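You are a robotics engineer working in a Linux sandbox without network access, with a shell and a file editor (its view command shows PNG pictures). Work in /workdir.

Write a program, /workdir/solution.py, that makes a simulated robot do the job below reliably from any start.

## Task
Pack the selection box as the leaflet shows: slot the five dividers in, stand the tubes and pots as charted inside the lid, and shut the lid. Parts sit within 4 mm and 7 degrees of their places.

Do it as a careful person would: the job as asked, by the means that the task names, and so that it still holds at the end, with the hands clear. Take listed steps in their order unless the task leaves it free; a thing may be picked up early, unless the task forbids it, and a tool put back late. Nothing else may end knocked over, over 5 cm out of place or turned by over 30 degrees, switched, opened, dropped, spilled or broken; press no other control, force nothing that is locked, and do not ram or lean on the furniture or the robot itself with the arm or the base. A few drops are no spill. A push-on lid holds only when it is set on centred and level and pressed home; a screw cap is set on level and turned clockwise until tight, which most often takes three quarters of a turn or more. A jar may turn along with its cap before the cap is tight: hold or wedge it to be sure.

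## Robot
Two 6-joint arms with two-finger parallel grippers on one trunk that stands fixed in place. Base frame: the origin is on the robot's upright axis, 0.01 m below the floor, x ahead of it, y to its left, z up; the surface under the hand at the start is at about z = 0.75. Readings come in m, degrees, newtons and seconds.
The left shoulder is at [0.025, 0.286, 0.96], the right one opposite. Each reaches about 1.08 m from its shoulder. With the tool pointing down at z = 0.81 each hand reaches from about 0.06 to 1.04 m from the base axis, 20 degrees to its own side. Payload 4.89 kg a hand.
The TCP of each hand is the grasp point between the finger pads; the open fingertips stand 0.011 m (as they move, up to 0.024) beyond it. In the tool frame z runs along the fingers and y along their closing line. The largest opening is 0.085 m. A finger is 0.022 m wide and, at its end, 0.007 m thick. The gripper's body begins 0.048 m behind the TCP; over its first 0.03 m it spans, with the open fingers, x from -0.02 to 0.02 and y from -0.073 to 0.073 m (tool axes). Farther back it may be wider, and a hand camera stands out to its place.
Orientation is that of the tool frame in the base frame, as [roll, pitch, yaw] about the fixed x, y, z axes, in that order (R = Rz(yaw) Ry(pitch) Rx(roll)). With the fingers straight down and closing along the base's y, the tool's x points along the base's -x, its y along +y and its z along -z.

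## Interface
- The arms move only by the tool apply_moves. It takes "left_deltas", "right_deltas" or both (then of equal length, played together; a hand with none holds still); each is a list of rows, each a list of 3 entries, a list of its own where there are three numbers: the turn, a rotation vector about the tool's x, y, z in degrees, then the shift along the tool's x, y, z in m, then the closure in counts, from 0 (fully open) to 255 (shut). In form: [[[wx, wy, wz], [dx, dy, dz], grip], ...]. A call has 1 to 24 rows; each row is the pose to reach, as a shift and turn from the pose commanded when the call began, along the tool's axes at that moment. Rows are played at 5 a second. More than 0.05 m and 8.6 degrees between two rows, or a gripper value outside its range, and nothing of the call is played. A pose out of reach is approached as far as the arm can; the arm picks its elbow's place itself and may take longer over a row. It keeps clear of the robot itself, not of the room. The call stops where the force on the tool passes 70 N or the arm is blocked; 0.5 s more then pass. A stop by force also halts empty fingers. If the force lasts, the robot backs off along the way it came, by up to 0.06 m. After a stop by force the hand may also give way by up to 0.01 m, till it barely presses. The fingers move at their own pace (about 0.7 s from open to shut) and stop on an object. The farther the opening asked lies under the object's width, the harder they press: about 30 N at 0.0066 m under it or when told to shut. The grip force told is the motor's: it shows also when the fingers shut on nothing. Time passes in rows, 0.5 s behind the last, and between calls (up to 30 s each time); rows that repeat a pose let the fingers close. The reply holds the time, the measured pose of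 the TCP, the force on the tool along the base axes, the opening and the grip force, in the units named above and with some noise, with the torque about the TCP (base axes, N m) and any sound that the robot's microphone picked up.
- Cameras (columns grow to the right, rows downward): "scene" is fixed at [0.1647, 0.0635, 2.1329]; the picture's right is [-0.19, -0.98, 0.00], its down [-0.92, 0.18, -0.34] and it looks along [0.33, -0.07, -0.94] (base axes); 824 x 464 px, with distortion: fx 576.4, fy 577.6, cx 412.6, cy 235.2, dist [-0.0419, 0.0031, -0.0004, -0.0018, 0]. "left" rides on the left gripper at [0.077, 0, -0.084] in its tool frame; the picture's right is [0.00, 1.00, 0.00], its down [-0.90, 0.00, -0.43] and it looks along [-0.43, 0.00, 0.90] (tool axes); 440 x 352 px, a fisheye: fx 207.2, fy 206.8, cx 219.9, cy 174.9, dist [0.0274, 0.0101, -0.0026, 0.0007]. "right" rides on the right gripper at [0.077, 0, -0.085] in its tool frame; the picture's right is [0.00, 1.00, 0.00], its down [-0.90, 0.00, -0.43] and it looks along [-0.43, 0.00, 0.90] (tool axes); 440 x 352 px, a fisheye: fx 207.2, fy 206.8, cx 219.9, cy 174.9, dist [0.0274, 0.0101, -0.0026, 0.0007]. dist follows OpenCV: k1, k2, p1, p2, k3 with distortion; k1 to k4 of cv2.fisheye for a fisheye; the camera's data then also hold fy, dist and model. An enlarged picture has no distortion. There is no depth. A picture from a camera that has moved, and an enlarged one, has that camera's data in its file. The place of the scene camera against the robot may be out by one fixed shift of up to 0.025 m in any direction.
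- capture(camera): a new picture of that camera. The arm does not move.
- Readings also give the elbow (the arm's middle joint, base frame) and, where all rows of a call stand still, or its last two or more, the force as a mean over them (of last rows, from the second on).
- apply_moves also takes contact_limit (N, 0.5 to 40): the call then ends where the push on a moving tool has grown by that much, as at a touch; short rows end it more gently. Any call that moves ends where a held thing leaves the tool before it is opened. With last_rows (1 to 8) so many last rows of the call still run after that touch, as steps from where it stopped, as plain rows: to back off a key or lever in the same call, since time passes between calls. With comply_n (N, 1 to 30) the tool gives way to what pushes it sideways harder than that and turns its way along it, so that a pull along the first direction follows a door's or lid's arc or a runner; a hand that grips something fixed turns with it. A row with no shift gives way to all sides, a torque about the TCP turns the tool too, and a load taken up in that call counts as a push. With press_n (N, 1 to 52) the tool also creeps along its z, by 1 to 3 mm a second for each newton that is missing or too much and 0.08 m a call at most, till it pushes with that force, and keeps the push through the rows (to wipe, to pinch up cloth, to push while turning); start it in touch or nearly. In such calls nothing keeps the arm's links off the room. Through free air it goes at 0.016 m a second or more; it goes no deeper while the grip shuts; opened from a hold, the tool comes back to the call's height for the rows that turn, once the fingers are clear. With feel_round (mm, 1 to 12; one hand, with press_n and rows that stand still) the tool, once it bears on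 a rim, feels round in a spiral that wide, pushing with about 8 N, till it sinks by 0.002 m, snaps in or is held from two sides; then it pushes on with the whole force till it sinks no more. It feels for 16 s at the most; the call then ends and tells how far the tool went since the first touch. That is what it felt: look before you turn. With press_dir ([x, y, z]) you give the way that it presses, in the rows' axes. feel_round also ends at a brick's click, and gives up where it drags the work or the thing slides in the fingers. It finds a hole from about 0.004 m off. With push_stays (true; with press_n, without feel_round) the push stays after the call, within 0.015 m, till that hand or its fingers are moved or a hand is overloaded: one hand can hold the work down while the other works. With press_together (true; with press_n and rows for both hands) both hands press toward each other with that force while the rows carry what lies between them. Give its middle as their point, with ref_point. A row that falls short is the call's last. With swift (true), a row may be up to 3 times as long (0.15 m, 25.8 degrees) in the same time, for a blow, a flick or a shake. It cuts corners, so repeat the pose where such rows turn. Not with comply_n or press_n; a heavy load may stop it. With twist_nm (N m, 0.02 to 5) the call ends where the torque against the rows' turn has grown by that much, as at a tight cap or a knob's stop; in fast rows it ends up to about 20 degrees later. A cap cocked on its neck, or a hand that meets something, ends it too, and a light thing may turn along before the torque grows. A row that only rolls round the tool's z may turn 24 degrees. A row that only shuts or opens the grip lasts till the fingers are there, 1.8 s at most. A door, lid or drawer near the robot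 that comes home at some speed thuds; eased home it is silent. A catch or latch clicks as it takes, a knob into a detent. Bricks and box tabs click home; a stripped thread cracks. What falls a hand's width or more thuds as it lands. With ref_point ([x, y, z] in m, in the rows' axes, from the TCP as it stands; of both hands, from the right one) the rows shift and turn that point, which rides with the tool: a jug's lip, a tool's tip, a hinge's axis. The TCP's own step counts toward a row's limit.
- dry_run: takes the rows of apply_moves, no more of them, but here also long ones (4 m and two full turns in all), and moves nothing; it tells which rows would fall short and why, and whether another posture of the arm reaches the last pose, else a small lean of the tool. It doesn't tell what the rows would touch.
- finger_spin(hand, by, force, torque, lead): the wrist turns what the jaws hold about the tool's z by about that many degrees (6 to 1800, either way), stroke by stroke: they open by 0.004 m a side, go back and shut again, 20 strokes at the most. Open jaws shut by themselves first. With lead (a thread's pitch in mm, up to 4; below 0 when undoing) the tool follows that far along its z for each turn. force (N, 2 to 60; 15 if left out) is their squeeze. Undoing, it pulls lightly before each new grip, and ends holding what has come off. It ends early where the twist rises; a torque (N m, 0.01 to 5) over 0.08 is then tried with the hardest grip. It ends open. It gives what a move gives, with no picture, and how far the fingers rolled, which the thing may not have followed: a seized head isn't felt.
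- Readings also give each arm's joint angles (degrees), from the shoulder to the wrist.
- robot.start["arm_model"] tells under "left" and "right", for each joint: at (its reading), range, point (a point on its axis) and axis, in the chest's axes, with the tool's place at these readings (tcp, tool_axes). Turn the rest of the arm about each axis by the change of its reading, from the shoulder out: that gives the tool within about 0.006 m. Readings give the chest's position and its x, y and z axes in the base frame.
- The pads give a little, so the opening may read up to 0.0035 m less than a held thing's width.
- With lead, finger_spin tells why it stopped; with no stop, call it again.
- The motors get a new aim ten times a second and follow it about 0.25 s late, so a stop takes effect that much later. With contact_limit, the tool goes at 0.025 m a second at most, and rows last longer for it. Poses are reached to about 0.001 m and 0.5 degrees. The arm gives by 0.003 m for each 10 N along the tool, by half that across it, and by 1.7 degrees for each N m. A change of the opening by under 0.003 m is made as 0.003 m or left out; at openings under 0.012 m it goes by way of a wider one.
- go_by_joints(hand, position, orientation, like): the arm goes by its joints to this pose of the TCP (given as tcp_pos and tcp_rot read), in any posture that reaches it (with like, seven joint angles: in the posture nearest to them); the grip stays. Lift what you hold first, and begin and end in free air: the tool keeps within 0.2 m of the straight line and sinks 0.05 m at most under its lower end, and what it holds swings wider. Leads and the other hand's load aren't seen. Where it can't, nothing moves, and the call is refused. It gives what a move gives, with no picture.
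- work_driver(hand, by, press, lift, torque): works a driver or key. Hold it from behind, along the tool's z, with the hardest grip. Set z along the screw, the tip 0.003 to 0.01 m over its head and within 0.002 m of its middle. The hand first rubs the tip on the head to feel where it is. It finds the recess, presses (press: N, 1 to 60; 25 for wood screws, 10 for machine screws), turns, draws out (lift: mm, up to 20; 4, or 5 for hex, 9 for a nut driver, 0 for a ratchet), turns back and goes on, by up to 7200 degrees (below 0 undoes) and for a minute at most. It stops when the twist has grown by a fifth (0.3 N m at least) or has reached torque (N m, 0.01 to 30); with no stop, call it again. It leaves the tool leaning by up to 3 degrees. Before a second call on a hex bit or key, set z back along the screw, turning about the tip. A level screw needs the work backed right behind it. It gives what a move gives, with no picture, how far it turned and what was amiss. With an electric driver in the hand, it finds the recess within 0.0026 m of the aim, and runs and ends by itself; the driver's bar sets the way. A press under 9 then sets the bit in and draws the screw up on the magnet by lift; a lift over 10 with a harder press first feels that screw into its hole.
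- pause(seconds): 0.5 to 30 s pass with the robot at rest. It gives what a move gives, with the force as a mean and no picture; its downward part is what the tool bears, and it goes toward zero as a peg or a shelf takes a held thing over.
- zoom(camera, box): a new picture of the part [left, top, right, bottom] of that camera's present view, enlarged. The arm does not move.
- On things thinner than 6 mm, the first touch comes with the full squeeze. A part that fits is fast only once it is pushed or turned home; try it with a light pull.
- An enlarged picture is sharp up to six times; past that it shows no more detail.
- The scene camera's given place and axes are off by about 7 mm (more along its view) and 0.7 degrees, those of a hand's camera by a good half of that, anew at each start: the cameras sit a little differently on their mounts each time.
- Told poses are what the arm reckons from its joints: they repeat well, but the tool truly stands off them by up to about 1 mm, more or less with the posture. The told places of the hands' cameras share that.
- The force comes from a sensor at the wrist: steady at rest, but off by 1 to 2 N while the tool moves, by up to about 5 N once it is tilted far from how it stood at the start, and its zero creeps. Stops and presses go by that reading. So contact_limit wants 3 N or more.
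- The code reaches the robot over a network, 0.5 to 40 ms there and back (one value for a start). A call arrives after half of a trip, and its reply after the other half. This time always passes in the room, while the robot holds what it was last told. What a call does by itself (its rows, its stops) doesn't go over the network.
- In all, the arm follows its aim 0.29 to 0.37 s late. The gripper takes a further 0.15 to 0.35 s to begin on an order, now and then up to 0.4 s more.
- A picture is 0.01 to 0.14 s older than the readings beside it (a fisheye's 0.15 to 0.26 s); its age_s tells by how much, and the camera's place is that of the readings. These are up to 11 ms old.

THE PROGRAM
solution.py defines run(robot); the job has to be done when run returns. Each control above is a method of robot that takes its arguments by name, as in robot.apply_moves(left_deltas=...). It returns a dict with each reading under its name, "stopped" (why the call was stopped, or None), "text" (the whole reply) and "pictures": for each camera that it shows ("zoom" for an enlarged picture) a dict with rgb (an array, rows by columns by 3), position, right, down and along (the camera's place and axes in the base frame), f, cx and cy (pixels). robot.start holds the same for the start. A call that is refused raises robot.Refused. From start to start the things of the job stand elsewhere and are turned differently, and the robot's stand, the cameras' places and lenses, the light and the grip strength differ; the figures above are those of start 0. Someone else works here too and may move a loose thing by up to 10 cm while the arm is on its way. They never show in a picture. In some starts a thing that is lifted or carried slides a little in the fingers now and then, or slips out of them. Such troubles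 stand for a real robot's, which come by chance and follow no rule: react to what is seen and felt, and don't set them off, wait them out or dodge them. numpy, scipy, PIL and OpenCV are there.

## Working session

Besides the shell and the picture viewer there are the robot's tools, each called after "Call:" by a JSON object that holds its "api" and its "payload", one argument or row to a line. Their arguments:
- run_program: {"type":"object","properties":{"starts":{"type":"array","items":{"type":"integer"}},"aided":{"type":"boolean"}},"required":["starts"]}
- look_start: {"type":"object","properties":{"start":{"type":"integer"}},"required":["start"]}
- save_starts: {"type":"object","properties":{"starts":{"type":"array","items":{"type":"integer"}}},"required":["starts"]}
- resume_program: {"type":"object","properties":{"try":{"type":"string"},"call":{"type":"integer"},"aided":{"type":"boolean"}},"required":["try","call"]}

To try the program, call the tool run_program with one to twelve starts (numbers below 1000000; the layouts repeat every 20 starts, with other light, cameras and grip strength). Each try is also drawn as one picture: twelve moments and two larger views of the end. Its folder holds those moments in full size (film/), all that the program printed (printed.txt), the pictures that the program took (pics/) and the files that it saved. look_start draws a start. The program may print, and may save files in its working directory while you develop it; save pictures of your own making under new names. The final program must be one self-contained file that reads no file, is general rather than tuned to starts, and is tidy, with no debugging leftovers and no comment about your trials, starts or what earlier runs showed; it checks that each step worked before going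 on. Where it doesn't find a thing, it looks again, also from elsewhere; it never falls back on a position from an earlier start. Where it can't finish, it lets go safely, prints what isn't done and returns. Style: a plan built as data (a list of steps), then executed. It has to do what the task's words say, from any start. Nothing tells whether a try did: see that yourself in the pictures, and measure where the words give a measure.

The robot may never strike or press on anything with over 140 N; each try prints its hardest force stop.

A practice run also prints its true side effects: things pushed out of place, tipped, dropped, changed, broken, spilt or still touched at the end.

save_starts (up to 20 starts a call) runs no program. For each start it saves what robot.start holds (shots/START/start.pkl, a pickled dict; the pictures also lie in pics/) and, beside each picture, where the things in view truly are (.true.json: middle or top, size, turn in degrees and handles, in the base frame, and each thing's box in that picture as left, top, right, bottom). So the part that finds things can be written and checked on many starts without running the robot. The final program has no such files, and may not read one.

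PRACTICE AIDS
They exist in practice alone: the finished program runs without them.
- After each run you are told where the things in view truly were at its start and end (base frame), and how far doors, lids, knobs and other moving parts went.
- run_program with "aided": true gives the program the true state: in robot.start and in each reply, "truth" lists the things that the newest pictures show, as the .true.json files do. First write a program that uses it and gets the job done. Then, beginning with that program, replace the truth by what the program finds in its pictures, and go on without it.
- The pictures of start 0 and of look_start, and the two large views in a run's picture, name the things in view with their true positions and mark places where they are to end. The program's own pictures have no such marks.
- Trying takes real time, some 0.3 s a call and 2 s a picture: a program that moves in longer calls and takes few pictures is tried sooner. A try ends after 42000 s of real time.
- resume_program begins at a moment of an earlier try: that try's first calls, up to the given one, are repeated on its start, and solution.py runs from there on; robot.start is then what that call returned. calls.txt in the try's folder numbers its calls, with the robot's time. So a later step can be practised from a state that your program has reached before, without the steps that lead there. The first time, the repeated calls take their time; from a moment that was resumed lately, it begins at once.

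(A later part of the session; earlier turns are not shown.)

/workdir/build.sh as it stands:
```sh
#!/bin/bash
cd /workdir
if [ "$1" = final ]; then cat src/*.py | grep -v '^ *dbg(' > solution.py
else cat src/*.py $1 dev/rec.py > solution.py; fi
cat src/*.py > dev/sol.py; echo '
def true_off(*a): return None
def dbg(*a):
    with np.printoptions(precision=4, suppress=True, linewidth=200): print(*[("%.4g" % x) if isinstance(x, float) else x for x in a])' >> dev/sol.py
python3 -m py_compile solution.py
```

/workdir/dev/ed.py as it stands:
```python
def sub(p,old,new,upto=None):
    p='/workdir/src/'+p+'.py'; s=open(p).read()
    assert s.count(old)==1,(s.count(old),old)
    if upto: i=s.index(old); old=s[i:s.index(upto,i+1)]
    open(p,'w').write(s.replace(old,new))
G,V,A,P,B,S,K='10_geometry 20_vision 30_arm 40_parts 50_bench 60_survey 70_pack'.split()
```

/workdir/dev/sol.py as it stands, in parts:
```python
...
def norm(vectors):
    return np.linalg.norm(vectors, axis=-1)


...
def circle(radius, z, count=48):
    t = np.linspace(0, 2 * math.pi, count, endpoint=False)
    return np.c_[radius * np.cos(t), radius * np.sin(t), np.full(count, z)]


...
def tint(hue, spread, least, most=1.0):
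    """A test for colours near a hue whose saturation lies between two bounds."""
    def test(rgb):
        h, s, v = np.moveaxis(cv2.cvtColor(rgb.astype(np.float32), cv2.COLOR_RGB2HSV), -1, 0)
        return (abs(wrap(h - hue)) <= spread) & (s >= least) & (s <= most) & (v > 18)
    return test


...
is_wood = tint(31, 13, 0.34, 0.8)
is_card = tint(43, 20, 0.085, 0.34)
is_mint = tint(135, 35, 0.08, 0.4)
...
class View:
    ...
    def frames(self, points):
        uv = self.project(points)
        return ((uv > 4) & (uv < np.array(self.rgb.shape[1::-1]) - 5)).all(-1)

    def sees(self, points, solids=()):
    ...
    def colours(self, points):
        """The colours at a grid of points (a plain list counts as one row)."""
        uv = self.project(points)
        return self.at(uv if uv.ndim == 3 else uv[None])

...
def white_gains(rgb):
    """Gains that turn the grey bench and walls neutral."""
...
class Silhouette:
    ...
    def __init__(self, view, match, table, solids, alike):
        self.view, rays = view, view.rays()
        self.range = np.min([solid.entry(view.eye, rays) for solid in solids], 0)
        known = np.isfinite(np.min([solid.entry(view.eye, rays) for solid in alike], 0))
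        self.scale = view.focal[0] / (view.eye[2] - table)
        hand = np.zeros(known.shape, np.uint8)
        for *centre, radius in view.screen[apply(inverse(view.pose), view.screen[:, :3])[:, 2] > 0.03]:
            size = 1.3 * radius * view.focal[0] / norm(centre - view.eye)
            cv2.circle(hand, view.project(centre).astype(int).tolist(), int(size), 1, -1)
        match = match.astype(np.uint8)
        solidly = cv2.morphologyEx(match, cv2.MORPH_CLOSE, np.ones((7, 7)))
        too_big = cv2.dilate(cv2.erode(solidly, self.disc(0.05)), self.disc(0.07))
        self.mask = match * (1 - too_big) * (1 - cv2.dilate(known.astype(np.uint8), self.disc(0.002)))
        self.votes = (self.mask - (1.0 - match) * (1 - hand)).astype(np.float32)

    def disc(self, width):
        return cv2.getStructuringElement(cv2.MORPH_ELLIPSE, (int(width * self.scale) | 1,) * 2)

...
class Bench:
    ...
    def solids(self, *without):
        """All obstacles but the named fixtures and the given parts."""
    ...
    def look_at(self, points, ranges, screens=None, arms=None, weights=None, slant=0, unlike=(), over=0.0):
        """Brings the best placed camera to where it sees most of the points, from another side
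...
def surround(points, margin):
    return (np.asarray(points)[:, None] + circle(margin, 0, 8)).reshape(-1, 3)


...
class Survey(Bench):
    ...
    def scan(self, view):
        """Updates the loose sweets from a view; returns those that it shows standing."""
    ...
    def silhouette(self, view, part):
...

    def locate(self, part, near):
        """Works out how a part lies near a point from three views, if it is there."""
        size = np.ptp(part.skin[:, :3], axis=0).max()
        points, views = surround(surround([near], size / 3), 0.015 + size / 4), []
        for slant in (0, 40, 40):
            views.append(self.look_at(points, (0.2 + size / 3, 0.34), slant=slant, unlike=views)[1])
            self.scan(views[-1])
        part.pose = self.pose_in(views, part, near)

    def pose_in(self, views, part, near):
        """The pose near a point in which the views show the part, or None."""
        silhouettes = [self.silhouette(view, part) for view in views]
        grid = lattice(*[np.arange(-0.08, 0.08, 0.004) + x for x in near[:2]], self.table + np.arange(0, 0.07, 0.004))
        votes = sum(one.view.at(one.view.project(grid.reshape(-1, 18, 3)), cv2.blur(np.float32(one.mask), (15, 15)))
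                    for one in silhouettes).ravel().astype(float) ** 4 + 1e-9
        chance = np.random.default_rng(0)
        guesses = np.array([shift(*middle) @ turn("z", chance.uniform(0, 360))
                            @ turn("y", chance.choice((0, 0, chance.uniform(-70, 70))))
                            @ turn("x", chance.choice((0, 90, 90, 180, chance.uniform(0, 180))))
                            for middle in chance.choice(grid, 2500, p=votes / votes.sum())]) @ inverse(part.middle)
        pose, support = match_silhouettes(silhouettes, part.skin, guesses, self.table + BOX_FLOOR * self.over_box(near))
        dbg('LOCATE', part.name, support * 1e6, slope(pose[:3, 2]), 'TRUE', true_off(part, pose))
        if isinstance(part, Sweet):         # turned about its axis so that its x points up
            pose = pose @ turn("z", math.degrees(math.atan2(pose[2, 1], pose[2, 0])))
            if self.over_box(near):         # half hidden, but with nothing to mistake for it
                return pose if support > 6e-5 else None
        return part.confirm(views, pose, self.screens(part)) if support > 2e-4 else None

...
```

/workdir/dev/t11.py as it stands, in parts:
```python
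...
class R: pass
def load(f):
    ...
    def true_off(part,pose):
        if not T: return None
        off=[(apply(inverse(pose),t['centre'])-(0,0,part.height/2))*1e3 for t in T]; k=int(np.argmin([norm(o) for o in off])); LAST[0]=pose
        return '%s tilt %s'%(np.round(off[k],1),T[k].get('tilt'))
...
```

View /tmp/m.png

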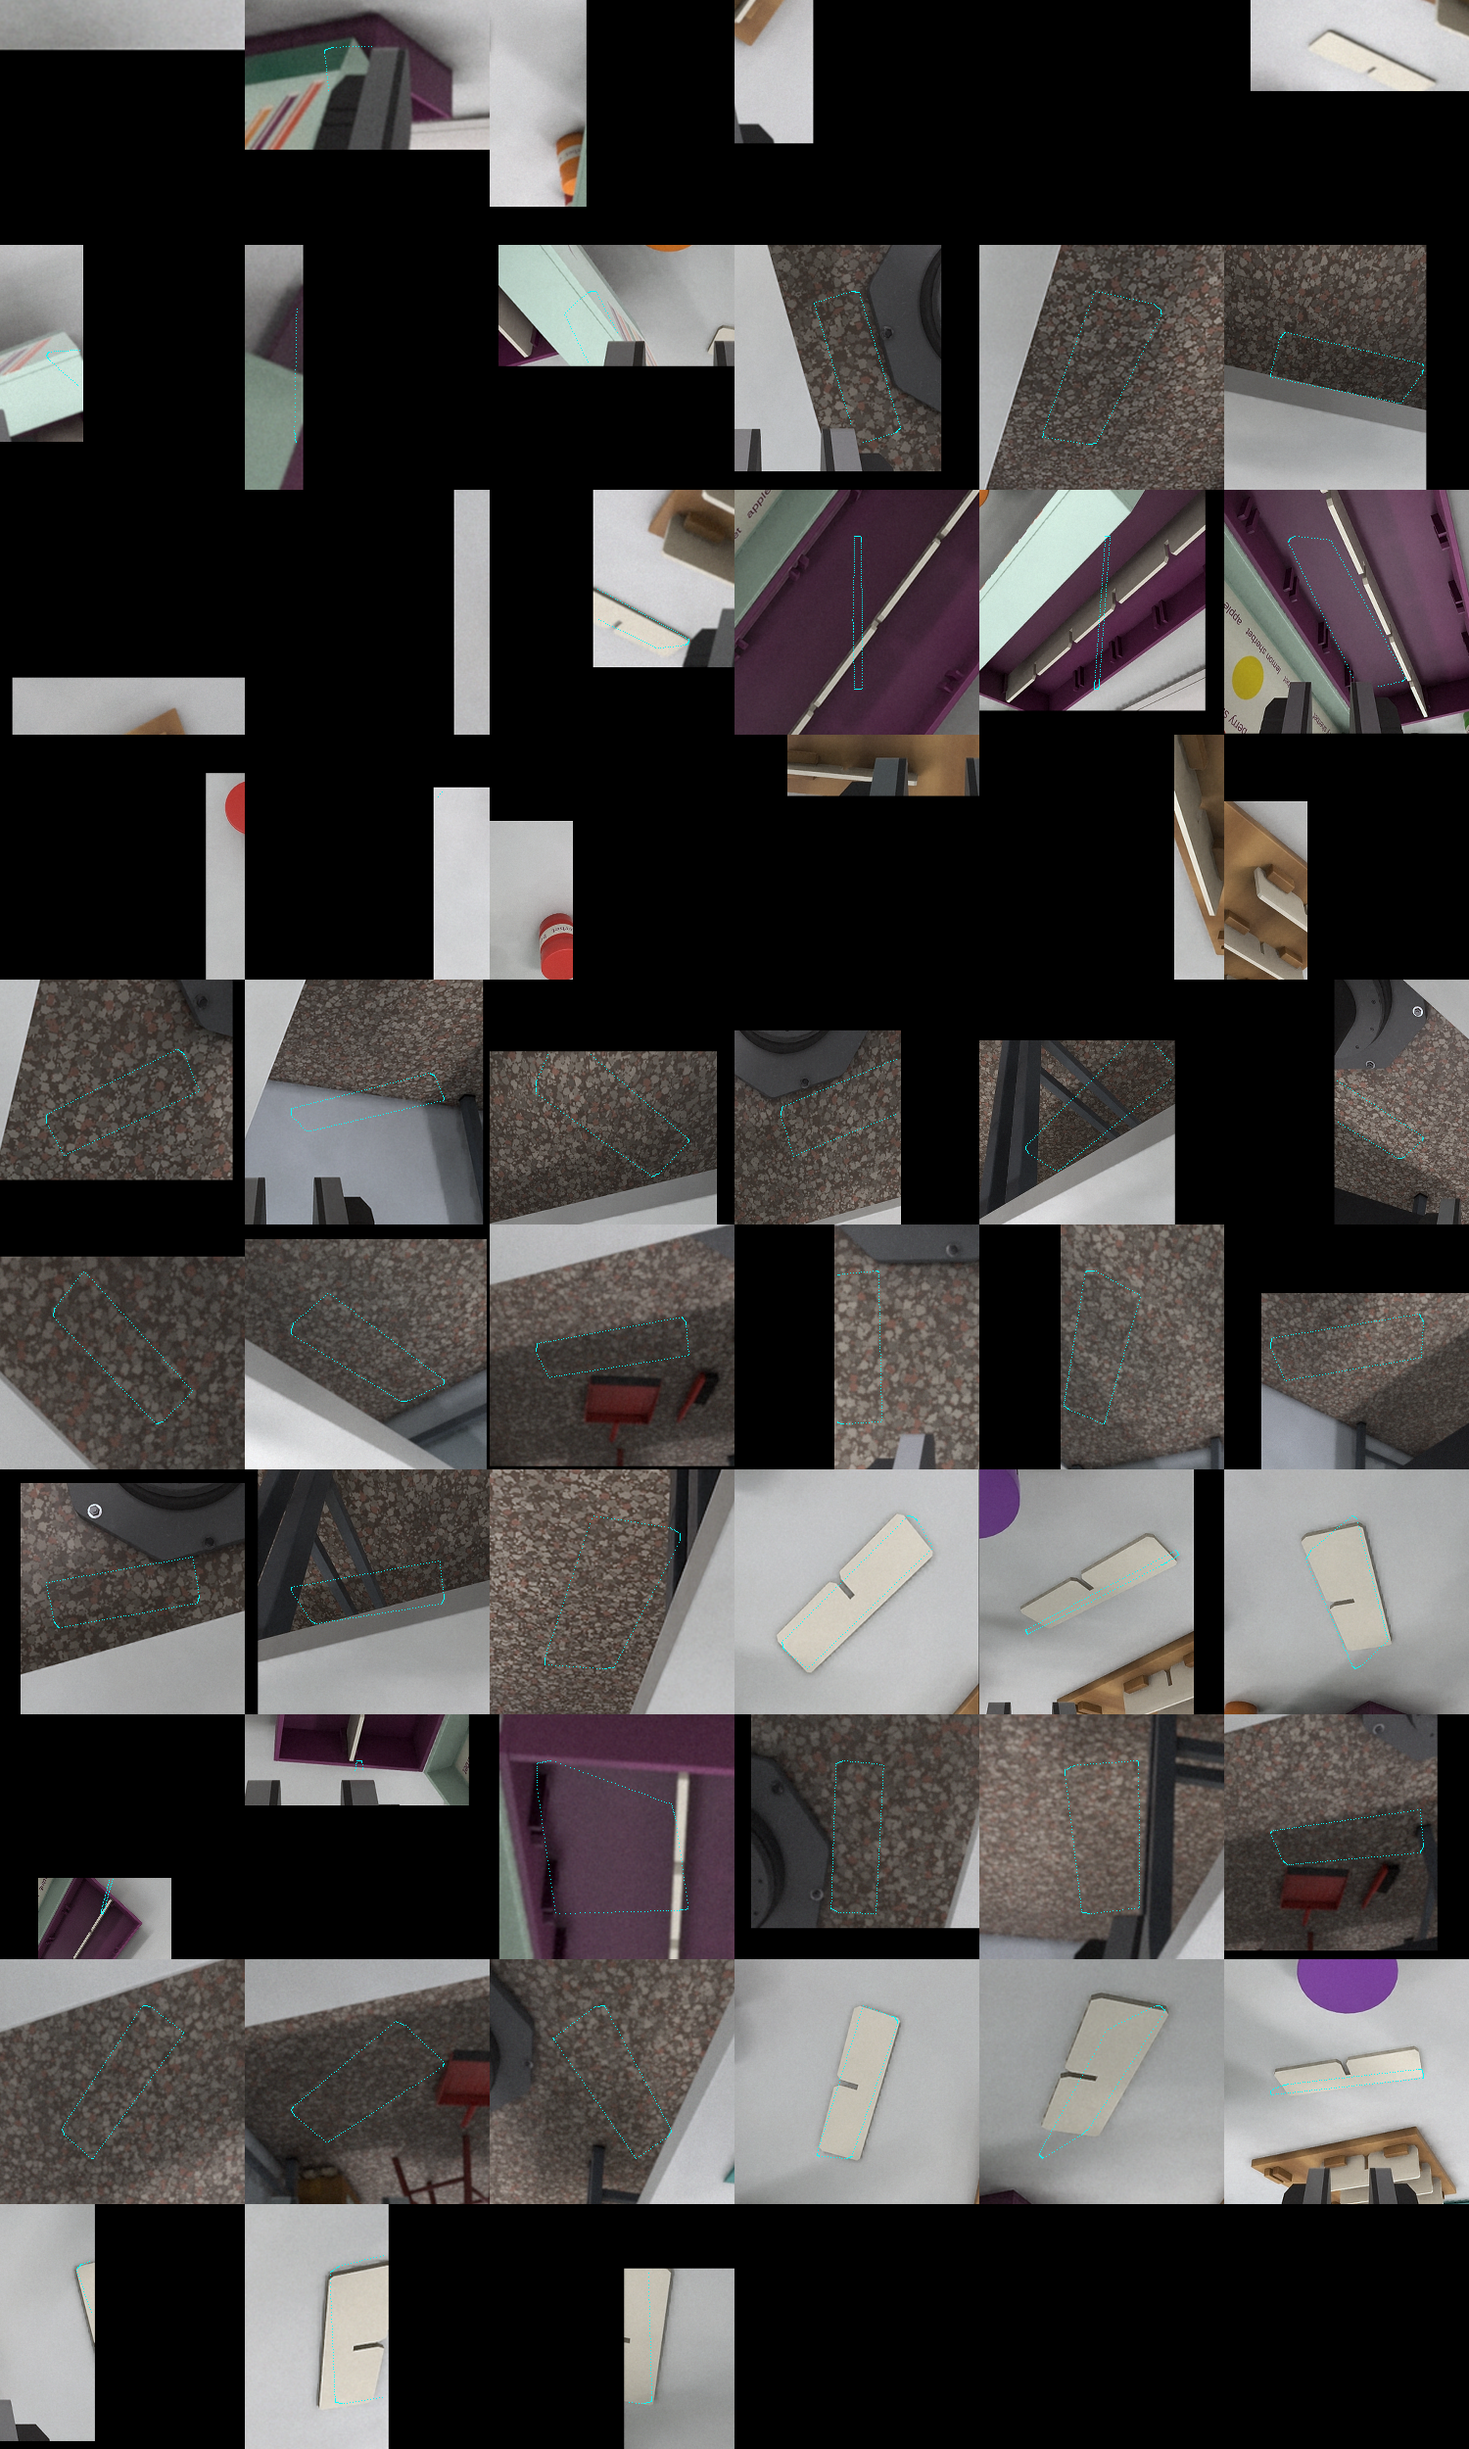

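```bash
cd /workdir && cat > /tmp/c.py <<'EOF'
import sys; sys.path[:0]=['dev','.']
from t11 import *
rows=[]
for f in sys.argv[1:]:
    p,V,part,D=load(f); o=[]
    T=[t for ts in D['truth'] if ts for t in ts if 'divider' in t['name'] and t.get('tilt',0)>60]
    for v in V:
        s=p.silhouette(v,part); im=np.clip(v.rgb,0,255).astype(np.uint8).copy()
        if T:
            c=np.array(T[-1]['centre']); col=np.median(v.colours(c+circle(.008,0))[0],0); b=np.median(v.colours(c+circle(.055,0))[0],0)
            print(f[-22:],v.frames(c[None]),col.round(),'sat %.3f'%(1-col.min()/(col.max()+1e-3)),b.round(), 'rel sat %.3f'%(1-(col/(b+1e-3)).min()/((col/(b+1e-3)).max()+1e-6)), white_gains(v.rgb).round(3))
        im[s.mask>0]=im[s.mask>0]*[.5,.5,1]; o.append(cv2.resize(im,(240,240),interpolation=cv2.INTER_AREA))
    rows.append(np.hstack(o))
if len(rows)%2: rows.append(rows[0]*0)
cv2.imwrite('/tmp/m.png',np.vstack([np.hstack(rows[i:i+2]) for i in range(0,len(rows),2)])[...,::-1])
EOF
python3 /tmp/c.py runs/028_start133/locate{148,158,313,360,370,184,244,347}.pkl; ls runs/*/locate*.pkl | wc -l; cat /tmp/hard | head -30
```

```text
start133/locate148.pkl [ True] [230. 225. 211.] sat 0.084 [209. 210. 212.] rel sat 0.095 [1.002 1.003 0.995]
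start133/locate148.pkl [ True] [205. 199. 187.] sat 0.089 [193. 192. 194.] rel sat 0.095 [1.002 1.002 0.996]
start133/locate148.pkl [ True] [225. 218. 205.] sat 0.087 [213. 212. 215.] rel sat 0.095 [1.002 1.004 0.994]
start133/locate158.pkl [False] [0. 0. 0.] sat 1.000 [0. 0. 0.] rel sat 1.000 [1.003 1.003 0.994]
start133/locate158.pkl [False] [0. 0. 0.] sat 1.000 [0. 0. 0.] rel sat 1.000 [1.004 1.003 0.994]
start133/locate158.pkl [ True] [230. 224. 211.] sat 0.084 [211. 211. 214.] rel sat 0.093 [1.003 1.004 0.992]
start133/locate313.pkl [ True] [210. 205. 192.] sat 0.086 [192. 193. 194.] rel sat 0.095 [1.004 0.999 0.997]
start133/locate313.pkl [ True] [172. 169. 156.] sat 0.089 [164. 164. 165.] rel sat 0.095 [1.004 0.997 0.999]
start133/locate313.pkl [ True] [195. 191. 178.] sat 0.088 [172. 173. 174.] rel sat 0.097 [1.004 0.997 0.999]
start133/locate360.pkl [ True] [197. 192. 180.] sat 0.087 [179. 180. 181.] rel sat 0.095 [1.005 0.998 0.997]
start133/locate360.pkl [ True] [170. 167. 156.] sat 0.081 [155. 157. 156.] rel sat 0.088 [1.006 0.996 0.999]
start133/locate360.pkl [ True] [203. 198. 186.] sat 0.082 [195. 195. 197.] rel sat 0.092 [1.004 1.    0.996]
start133/locate370.pkl [False] [0. 0. 0.] sat 1.000 [0. 0. 0.] rel sat 1.000 [1.004 0.999 0.998]
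start133/locate370.pkl [ True] [214. 208. 195.] sat 0.086 [189. 190. 191.] rel sat 0.093 [1.003 0.999 0.998]
start133/locate370.pkl [ True] [188. 183. 170.] sat 0.095 [0. 0. 0.] rel sat 0.095 [1.002 0.997 1.001]
start133/locate184.pkl [False] [0. 0. 0.] sat 1.000 [0. 0. 0.] rel sat 1.000 [1.003 1.002 0.995]
start133/locate184.pkl [False] [0. 0. 0.] sat 1.000 [0. 0. 0.] rel sat 1.000 [1.003 0.999 0.997]
start133/locate184.pkl [False] [0. 0. 0.] sat 1.000 [0. 0. 0.] rel sat 1.000 [1.002 0.999 0.998]
start133/locate244.pkl [False] [0. 0. 0.] sat 1.000 [0. 0. 0.] rel sat 1.000 [1.006 1.    0.994]
start133/locate244.pkl [False] [0. 0. 0.] sat 1.000 [0. 0. 0.] rel sat 1.000 [1.008 1.001 0.993]
start133/locate244.pkl [False] [0. 0. 0.] sat 1.000 [0. 0. 0.] rel sat 1.000 [1.007 0.997 0.996]
start133/locate347.pkl [False] [0. 0. 0.] sat 1.000 [0. 0. 0.] rel sat 1.000 [0.936 1.007 1.066]
start133/locate347.pkl [False] [0. 0. 0.] sat 1.000 [0. 0. 0.] rel sat 1.000 [1.011 1.001 0.989]
start133/locate347.pkl [False] [0. 0. 0.] sat 1.000 [0. 0. 0.] rel sat 1.000 [0.924 1.009 1.08 ]
112
runs/016_start1/locate181.pkl runs/016_start1/locate349.pkl runs/016_start2/locate355.pkl runs/016_start6/locate86.pkl runs/016_start7/locate164.pkl runs/016_start8/locate108.pkl runs/016_start8/locate130.pkl
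```

View /tmp/m.png

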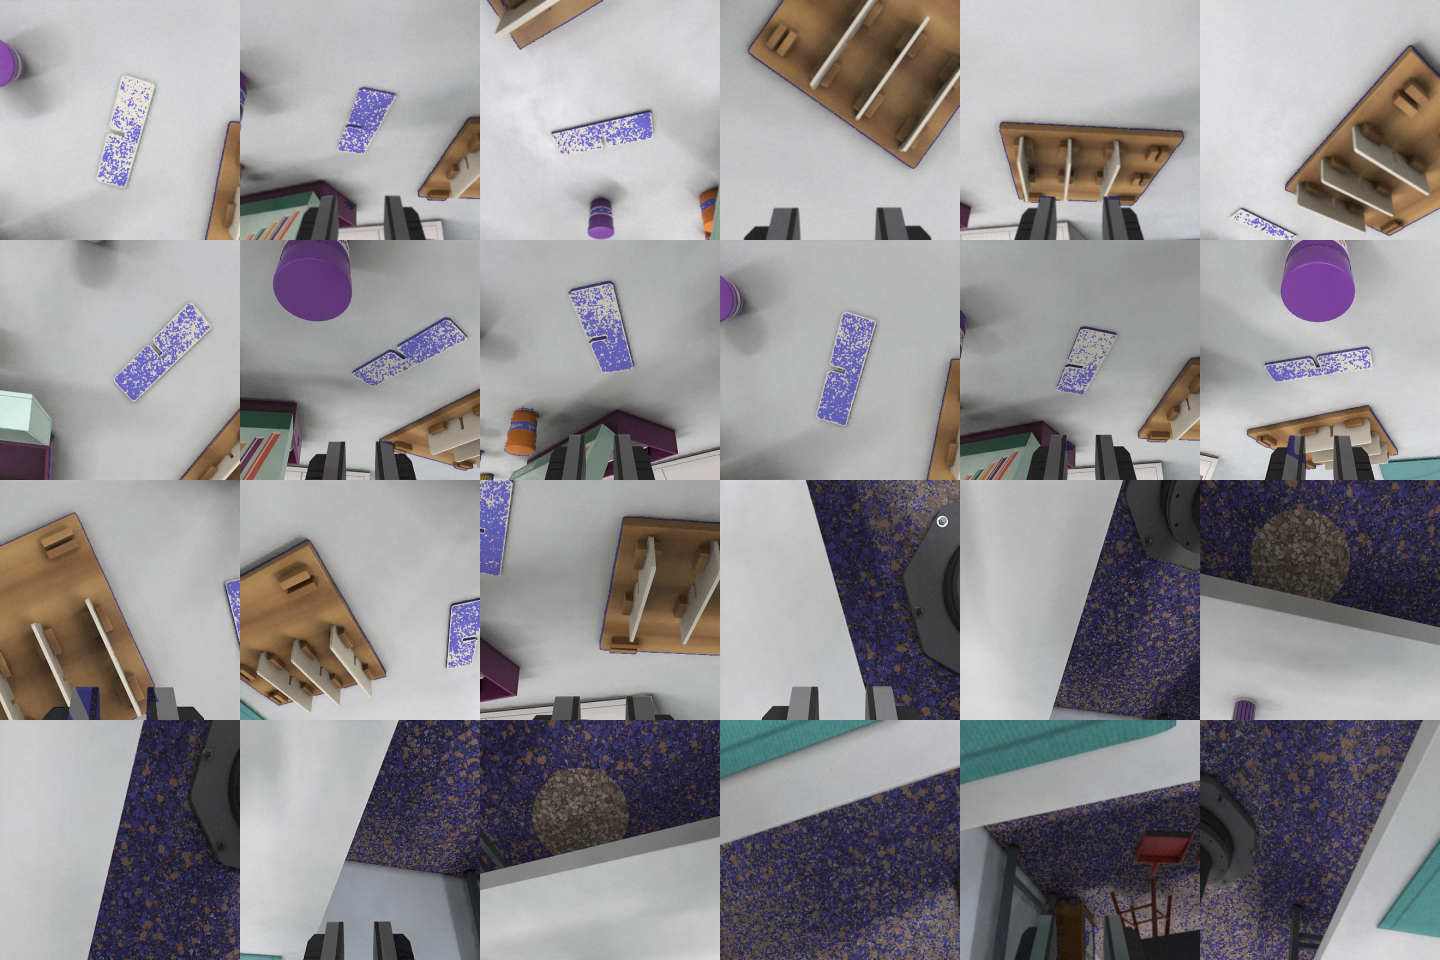

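```bash
cd /workdir && cat > /tmp/d.py <<'EOF'
import sys; sys.path[:0]=['dev','.']
from t11 import *
import collections
S=collections.defaultdict(list); good=[]
for f in sorted(glob.glob('runs/*/locate*.pkl')):
    p,V,part,D=load(f)
    T=[t for ts in D['truth'] if ts for t in ts if 'divider' in t['name'] and part.name.split()[0] in t['name'] and norm(np.array(t['centre'][:2])-D['near'][:2])<.07]
    if isinstance(part,Divider) and T: good.append(f)
    for v in V:
        pts=np.array([*D['near'][:2],p.table])+np.vstack([circle(r,0) for r in (.03,.04,.05,.06,.07,.08)])
        pts=pts[v.sees(pts,p.solids('table'))]
        if len(pts)<30: continue
        c=v.colours(pts); grey=tint(0,180,0,.07)(c)[0]&(c[0,:,1]>80)
        if grey.sum()<30: continue
        g=c[0][grey]; warm=(g[:,0]-g[:,2])/g.max(1)
        card=np.nan
        if T and isinstance(part,Divider) and T[-1].get('tilt',0)>80:
            col=np.median(v.colours(np.array(T[-1]['centre'])+circle(.008,0))[0],0)
            if col.max()>60 and 1-col.min()/col.max()<.3: card=1-col.min()/col.max()
        S[f.split('/')[1]].append((np.median(warm),np.percentile(warm,95),np.median(g[:,1]),card))
for k,a in S.items():
    a=np.array(a); print(k,len(a),'bench warm med %.3f..%.3f p95 max %.3f'%(a[:,0].min(),a[:,0].max(),a[:,1].max()),'bright %d..%d'%(a[:,2].min(),a[:,2].max()),'card',np.round(np.sort(a[~np.isnan(a[:,3]),3]),3)[[0,-1]] if (~np.isnan(a[:,3])).any() else '')
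open('/tmp/good','w').write(' '.join(good))
print(len(good))
EOF
python3 /tmp/d.py
```

```text
012_start113 2 bench warm med -0.006..0.013 p95 max 0.022 bright 106..125 card 
012_start119 3 bench warm med 0.000..0.010 p95 max 0.034 bright 111..119 card 
013_start101 3 bench warm med 0.012..0.032 p95 max 0.054 bright 88..105 card 
013_start111 6 bench warm med -0.002..0.007 p95 max 0.025 bright 118..154 card 
013_start119 9 bench warm med -0.016..0.002 p95 max 0.022 bright 100..129 card 
014_start101 3 bench warm med 0.018..0.026 p95 max 0.049 bright 87..110 card 
015_start0 6 bench warm med -0.011..0.001 p95 max 0.035 bright 105..148 card 
015_start12 5 bench warm med -0.006..0.015 p95 max 0.055 bright 129..158 card 
015_start2 2 bench warm med -0.000..0.011 p95 max 0.045 bright 113..130 card 
015_start4 3 bench warm med -0.006..-0.002 p95 max 0.006 bright 177..219 card 
015_start5 11 bench warm med -0.012..0.018 p95 max 0.042 bright 94..129 card 
015_start9 24 bench warm med -0.013..0.016 p95 max 0.035 bright 102..150 card 
016_start1 12 bench warm med -0.012..0.064 p95 max 0.069 bright 122..162 card [0.094 0.101]
016_start2 5 bench warm med -0.003..0.020 p95 max 0.059 bright 137..167 card 
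016_start3 13 bench warm med -0.014..0.008 p95 max 0.033 bright 93..119 card 
016_start6 1 bench warm med -0.006..-0.006 p95 max 0.006 bright 111..111 card [0.124 0.124]
016_start7 12 bench warm med -0.008..0.011 p95 max 0.045 bright 103..148 card 
016_start8 20 bench warm med -0.022..0.011 p95 max 0.019 bright 100..137 card [0.096 0.121]
017_start6 1 bench warm med -0.010..-0.010 p95 max 0.000 bright 100..100 card [0.118 0.118]
018_start7 39 bench warm med -0.010..0.006 p95 max 0.040 bright 115..153 card [0.09  0.109]
019_start1 12 bench warm med -0.007..0.046 p95 max 0.058 bright 137..188 card 
020_start2 3 bench warm med 0.000..0.008 p95 max 0.015 bright 169..183 card 
022_start7 2 bench warm med 0.002..0.005 p95 max 0.033 bright 130..135 card [0.097 0.102]
023_start6 1 bench warm med -0.010..-0.010 p95 max 0.001 bright 100..100 card [0.12 0.12]
024_start7 3 bench warm med -0.008..0.006 p95 max 0.031 bright 118..128 card [0.095 0.111]
028_start133 50 bench warm med -0.019..0.018 p95 max 0.042 bright 118..216 card [0.081 0.089]
61
```

```bash
cd /workdir && cat > /tmp/e.py <<'EOF'
import sys; sys.path[:0]=['dev','.']
from t11 import *
import t11
out=[]
sol.dbg=lambda *a: out.append(a)
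for f in open('/tmp/good').read().split():
    if 'rgb' not in pickle.load(open(f,'rb'))['views'][0]: continue
    p,V,part,D=load(f); out.clear()
    try: pose=p.pose_in(V,part,D['near'])
    except Exception as e: print(f,e); continue
    print(f[5:-4].replace('_start','_').replace('locate',''),'%4.0f'%out[0][2],'%.2f'%out[1][1] if len(out)>1 else '-',sol.true_off(part,pose).replace(' tilt ','t') if pose is not None else 'NONE',flush=True)
EOF
python3 /tmp/e.py > /tmp/e1.txt &
sleep 5; python3 - <<'EOF'
import sys; sys.path.insert(0,'dev')
from ed import *
sub(V,'is_card = tint(43, 20, 0.085, 0.34)','is_card = tint(43, 20, 0.06, 0.34)')
sub(V,'''        solidly = cv2.morphologyEx(match, cv2.MORPH_CLOSE, np.ones((7, 7)))
        too_big = cv2.dilate(cv2.erode(solidly, self.disc(0.05)), self.disc(0.07))
        self.mask = match * (1 - too_big) * (1 - cv2.dilate(known.astype(np.uint8), self.disc(0.002)))
''','''        strange = match * (1 - cv2.dilate(known.astype(np.uint8), self.disc(0.002)))
        solidly = cv2.morphologyEx(strange, cv2.MORPH_CLOSE, self.disc(0.008))
        too_big = cv2.dilate(cv2.erode(solidly, self.disc(0.05)), self.disc(0.07))
        self.mask = strange * (1 - too_big)
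''')
EOF
./build.sh; python3 /tmp/e.py > /tmp/e2.txt; wait; paste /tmp/e1.txt <(cut -d' ' -f2- /tmp/e2.txt) | tr -s ' '
```

```text
012_113/102 2026 0.80 [ 1. -0.7 -0.1]t7	2076 0.85 [-1.1 0.7 -0.1]t7
012_119/144 357 0.68 [-0.7 0.3 0.7]t0	 366 0.69 [-0.7 0.3 0.8]t0
012_119/185 505 0.74 [-0.7 -0.5 0.2]t0	 509 0.75 [0.7 0.5 0.2]t0
013_108/104 1818 0.61 [ 1.8 0. -2.2]t5	1833 0.62 [-1.5 -0.1 -2.2]t5
013_108/144 2193 0.65 [-1.6 -1.5 -2.1]t5	2209 0.66 [-1.6 -1.5 -2.1]t5
013_108/177 1862 0.81 [ 0.7 1.4 -1.3]t5	1889 0.83 [ 0.7 1.4 -1.3]t5
015_0/146 836 0.83 [ 0.7 0.8 -0.7]t0	 839 0.83 [ 0.7 0.8 -0.7]t0
015_12/135 1453 0.77 [1.2 0.4 0.3]t70	1453 0.77 [1.2 0.5 0.3]t70
015_12/179 798 0.61 [-0.4 -0.7 0.5]t0	 822 0.61 [-0.4 -0.6 0.4]t0
015_2/85 2357 0.63 [-0.4 0.4 1.7]t0	2761 0.69 [-0.2 0.6 1.4]t0
015_5/101 2144 0.73 [-0.5 0.1 0.1]t14	2333 0.74 [ 0.5 -0.1 0.1]t14
015_5/150 737 0.65 [ 0.1 0.3 -0.9]t1	 775 0.78 [ 0.1 -0.3 -0.8]t1
015_5/216 697 0.85 [-1. -0.2 -0.5]t0	 706 0.87 [-0.9 -0.2 -0.5]t0
015_5/268 898 0.50 [ 0.1 -1.1 -0.3]t0	 927 0.51 [ 0.1 -1.1 -0.3]t0
015_9/104 2438 0.83 [ 0.4 0.6 -0.7]t8	2526 0.84 [ 0.4 0.6 -0.7]t8
015_9/191 441 0.85 [ 1.4 -0.6 -0.4]t0	 449 0.85 [ 1.5 -0.6 -0.3]t0
015_9/80 1424 0.57 [-0.9 0.8 1.4]t1	1713 0.72 [-0.8 0.9 1.5]t1
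016_1/181 1234 0.68 [ 0.4 -1.5 0.3]t90	1247 0.68 [ 0.4 -1.5 0.3]t90
016_1/201 1210 0.69 [-0.1 0.5 -0.7]t90	1220 0.71 [-0.1 0.5 -0.6]t90
016_2/126 614 0.80 [-0.2 1.3 -0. ]t0	 660 0.81 [-0.2 1.3 -0. ]t0
016_2/193 774 0.60 [ 0.5 -0.2 -0.5]t1	 777 0.61 [-0.5 0.2 -0.5]t1
016_3/176 832 0.80 [-0.7 0.6 -1. ]t1	 877 0.80 [-0.8 0.6 -1. ]t1
016_6/86 1963 0.92 [ 3.3 0.3 -0. ]t138	1958 0.93 [-0. -0.3 -0. ]t138
016_7/164 1375 0.68 [-0.2 0.1 0.4]t110	1483 0.69 [-0.2 0.1 0.4]t110
016_7/186 527 0.71 [-0.1 0.7 -0.4]t1	 739 0.85 [-0.2 0.7 -0.4]t1
016_8/108 987 0.81 [ 0.5 0.6 -0.2]t91	 987 0.83 [ 0.6 0.6 -0.2]t91
016_8/130 983 0.74 [ 0.1 1.3 -0.7]t66	 983 0.74 [ 0.1 1.3 -0.7]t66
016_8/172 253 0.53 [ 0.7 -1.6 -0.4]t92	 466 0.53 [-0.7 1.6 -0.4]t92
016_8/183 94 - NONE	 184 - NONE
016_8/196 248 0.30 NONE	 437 0.43 [20.4 -4.3 28.2]t91
016_8/209 224 0.26 NONE	 251 0.28 NONE
016_8/221 155 - NONE	 523 0.48 [-0.1 -1. 1.2]t92
016_8/230 119 - NONE	 131 - NONE
017_6/16 2820 0.95 [ 1.6 0.6 -0.6]t138	2831 0.95 [-1.5 -0.7 -1.1]t138
018_7/113 1929 0.80 [0.5 0.4 0.3]t109	2001 0.86 [-0.5 -0.5 0.1]t109
018_7/135 1588 0.81 [-0.2 -0.2 -0.2]t109	1759 0.82 [-0.2 -0.2 -0.2]t109
018_7/157 1602 0.81 [-0.5 0.1 -0. ]t109	1767 0.80 [-0.4 0. 0. ]t109
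018_7/179 1548 0.75 [ 0.5 0.3 -0.1]t109	1755 0.78 [ 0.4 0.3 -0.2]t109
018_7/201 1615 0.68 [ 0.4 0.2 -0.3]t109	1751 0.70 [-0.4 -0.3 -0.3]t109
018_7/223 1671 0.76 [-0.6 -0.3 -0.4]t109	1760 0.77 [ 0.5 0.3 -0.4]t109
018_7/245 1676 0.86 [-0.5 -0.2 -0.2]t109	1758 0.83 [ 0.5 0.2 -0.2]t109
018_7/25 1664 0.80 [0.2 0.3 0.3]t109	1757 0.79 [-0.2 -0.3 0.3]t109
018_7/267 1678 0.82 [-0.5 -0. -0.2]t109	1759 0.81 [-0.5 -0.1 -0.2]t109
018_7/289 1913 0.77 [ 0.5 -0.1 0.1]t109	2007 0.79 [-0.4 -0.2 -0.2]t109
018_7/47 1677 0.84 [0.2 0.2 0. ]t109	1761 0.85 [-0.2 -0.3 0.1]t109
018_7/69 1600 0.73 [ 0.2 0.1 -0. ]t109	1751 0.72 [-0.2 -0.1 -0. ]t109
018_7/91 1666 0.78 [0.3 0.2 0.2]t109	1758 0.75 [-0.3 -0.2 0.2]t109
021_8/15 1214 0.74 [-0.4 0.1 -0.6]t91	1213 0.74 [ 0.4 -0.1 -0.6]t91
022_7/25 1566 0.86 [-0.2 -0.2 0.3]t110	1653 0.88 [-0.2 -0.2 0.3]t110
022_7/43 1322 0.76 [ 0.4 0.4 -0.1]t110	1425 0.74 [-0.4 -0.4 -0.1]t110
022_7/61 1339 0.76 [-0.2 -0.3 -0. ]t109	1433 0.73 [-0.2 -0.4 -0. ]t109
022_7/79 1338 0.75 [-0.4 -0.7 -0.4]t109	1434 0.71 [ 0.4 0.7 -0.4]t109
023_6/16 2821 0.95 [ 1.4 0.9 -1.2]t138	2815 0.95 [ 1.4 0.9 -1.2]t138
024_7/24 1625 0.80 [-0. -1.2 -0.1]t90	1921 0.80 [-0. -1.2 -0.1]t90
028_133/148 2 - NONE	1811 0.85 [-0.3 -0.7 -0. ]t90
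028_133/158 0 - NONE	 306 0.74 [-10.5 -11.1 21.5]t90
028_133/198 99 - NONE	 255 0.84 [-11.2 -14.4 -19.4]t90
028_133/232 9 - NONE	 25 - NONE
028_133/313 202 0.24 NONE	1809 0.81 [ 0.4 -0.4 -0.5]t90
028_133/360 257 0.29 NONE	1696 0.84 [ 0.4 -0.6 -0.4]t90
028_133/370 387 0.39 NONE	 892 0.84 [0.4 0.4 0.2]t90
```

```bash
cd /workdir && python3 - <<'EOF'
import sys; sys.path.insert(0,'dev')
from ed import *
sub(S,'''    def locate(self, part, near):''','''    def locate(self, part, near):
        """Works out how a part lies near a point from three views, and again if it is at their edge."""
        size = np.ptp(part.skin[:, :3], axis=0).max()
        for _ in range(2):
            points, views = surround(surround([near], size / 3), 0.015 + size / 4), []
            for slant in (0, 40, 40):
                views.append(self.look_at(points, (0.2 + size / 3, 0.34), slant=slant, unlike=views)[1])
                self.scan(views[-1])
            pose = self.pose_in(views, part, near)
            if pose is None or norm((pose @ part.middle)[:2, 3] - near[:2]) < 0.05:
                break
            near = (pose @ part.middle)[:3, 3]
        part.pose = pose

''', upto='    def pose_in(')
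EOF
./build.sh; cat dev/ev.py; cat dev/t14.py
```

```text
import sys,pickle,re,numpy as np
for d in sys.argv[1:]:
    L=pickle.load(open(d+'/rec.pkl','rb')); log=open(d+'/log.txt').read().split('\n'); ev=[]; last={}
    for i,(n,k,r) in enumerate(L):
        for t in r.get('truth') or []:
            if t['name'] in('selection box','divider holder') and 'centre' in t:
                c=np.array(t['centre'])
                if t['name'] in last and np.linalg.norm(c-last[t['name']])>.0025: ev.append((i,'%s shifted %s in %s'%(t['name'],((c-last[t['name']])*1e3).round(),n+(' limit' if 'contact_limit' in k else ''))))
                last[t['name']]=c
    for l in log:
        m=re.match(r'\[(\d+)\] (.*)',l)
        if not m: continue
        i,l=int(m[1]),m[2]; v=[np.fromstring(x,sep=' ') for x in re.findall(r'\[([-\d. e]+)\]',l)]
        hit=re.match('FAIL|DRAG|MOVED|BOX|LOCATE|HANDOVER|ASIDE|DROP|cpu|Trace',l)
        if l.startswith('PLACED'): hit='False' in l or (v and abs(v[0]).max()>2.2)
        if l.startswith('seat'): hit=abs(v[0][2])>4
        if l.startswith('pressed'): hit=abs(float(l.split()[1]))>1.5
        if l.startswith('in_hand'): hit=abs(v[0]).max()>2.5 or abs(v[-1]).max()>2.2
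        if l.startswith('gripped True'): hit=True
        if l.startswith('INSPECT'): hit='None' in l or max(eval(l[8:]))>2.2
        if hit: ev.append((i,l[:150]))
    print('==',d)
    for i,l in sorted(ev,key=lambda e:e[0]): print(' ',i,l)
from views import *
sol.dbg=lambda *a:None
for d in sorted(glob.glob('runs/01[45]_*')+glob.glob('runs/028_*')):
    r=Run(d); r.snap=pickle.load(open(d+'/snap.pkl','rb')); r.packer=Packer(r.robot)
    zs={r.L[i][1]['camera']:float(re.search(r'box \[(.*?)\]',l)[1].split()[2]) for i,l in r.lines('mount')}
    out=[]
    for i,g in r.snap.items():
        if g['caller'][1]=='look_for_box' and i>45:
            p,a,v=state(r,i); s=[]
            for z in (p.box[2,3],zs[a.name]):
                b=p.box.copy(); b[2,3]=z; p.set_box(b)
                p.set_box(p.fit_box([v],.03).pose); s.append(p.fit_box([v],.008).share)
            out.append((round(s[0],2),round(s[1],2),i))
    e=[norm(np.fromstring(re.search(r'\] PLACED.*?\[(.*?)\]',l)[1],sep=' ')[:2]) for i,l in r.lines(r'PLACED.*\] tilt.*True')]
    print(d[5:],len(out),sorted(out)[:3],'max err',np.round(sorted(e)[-2:],1))
```

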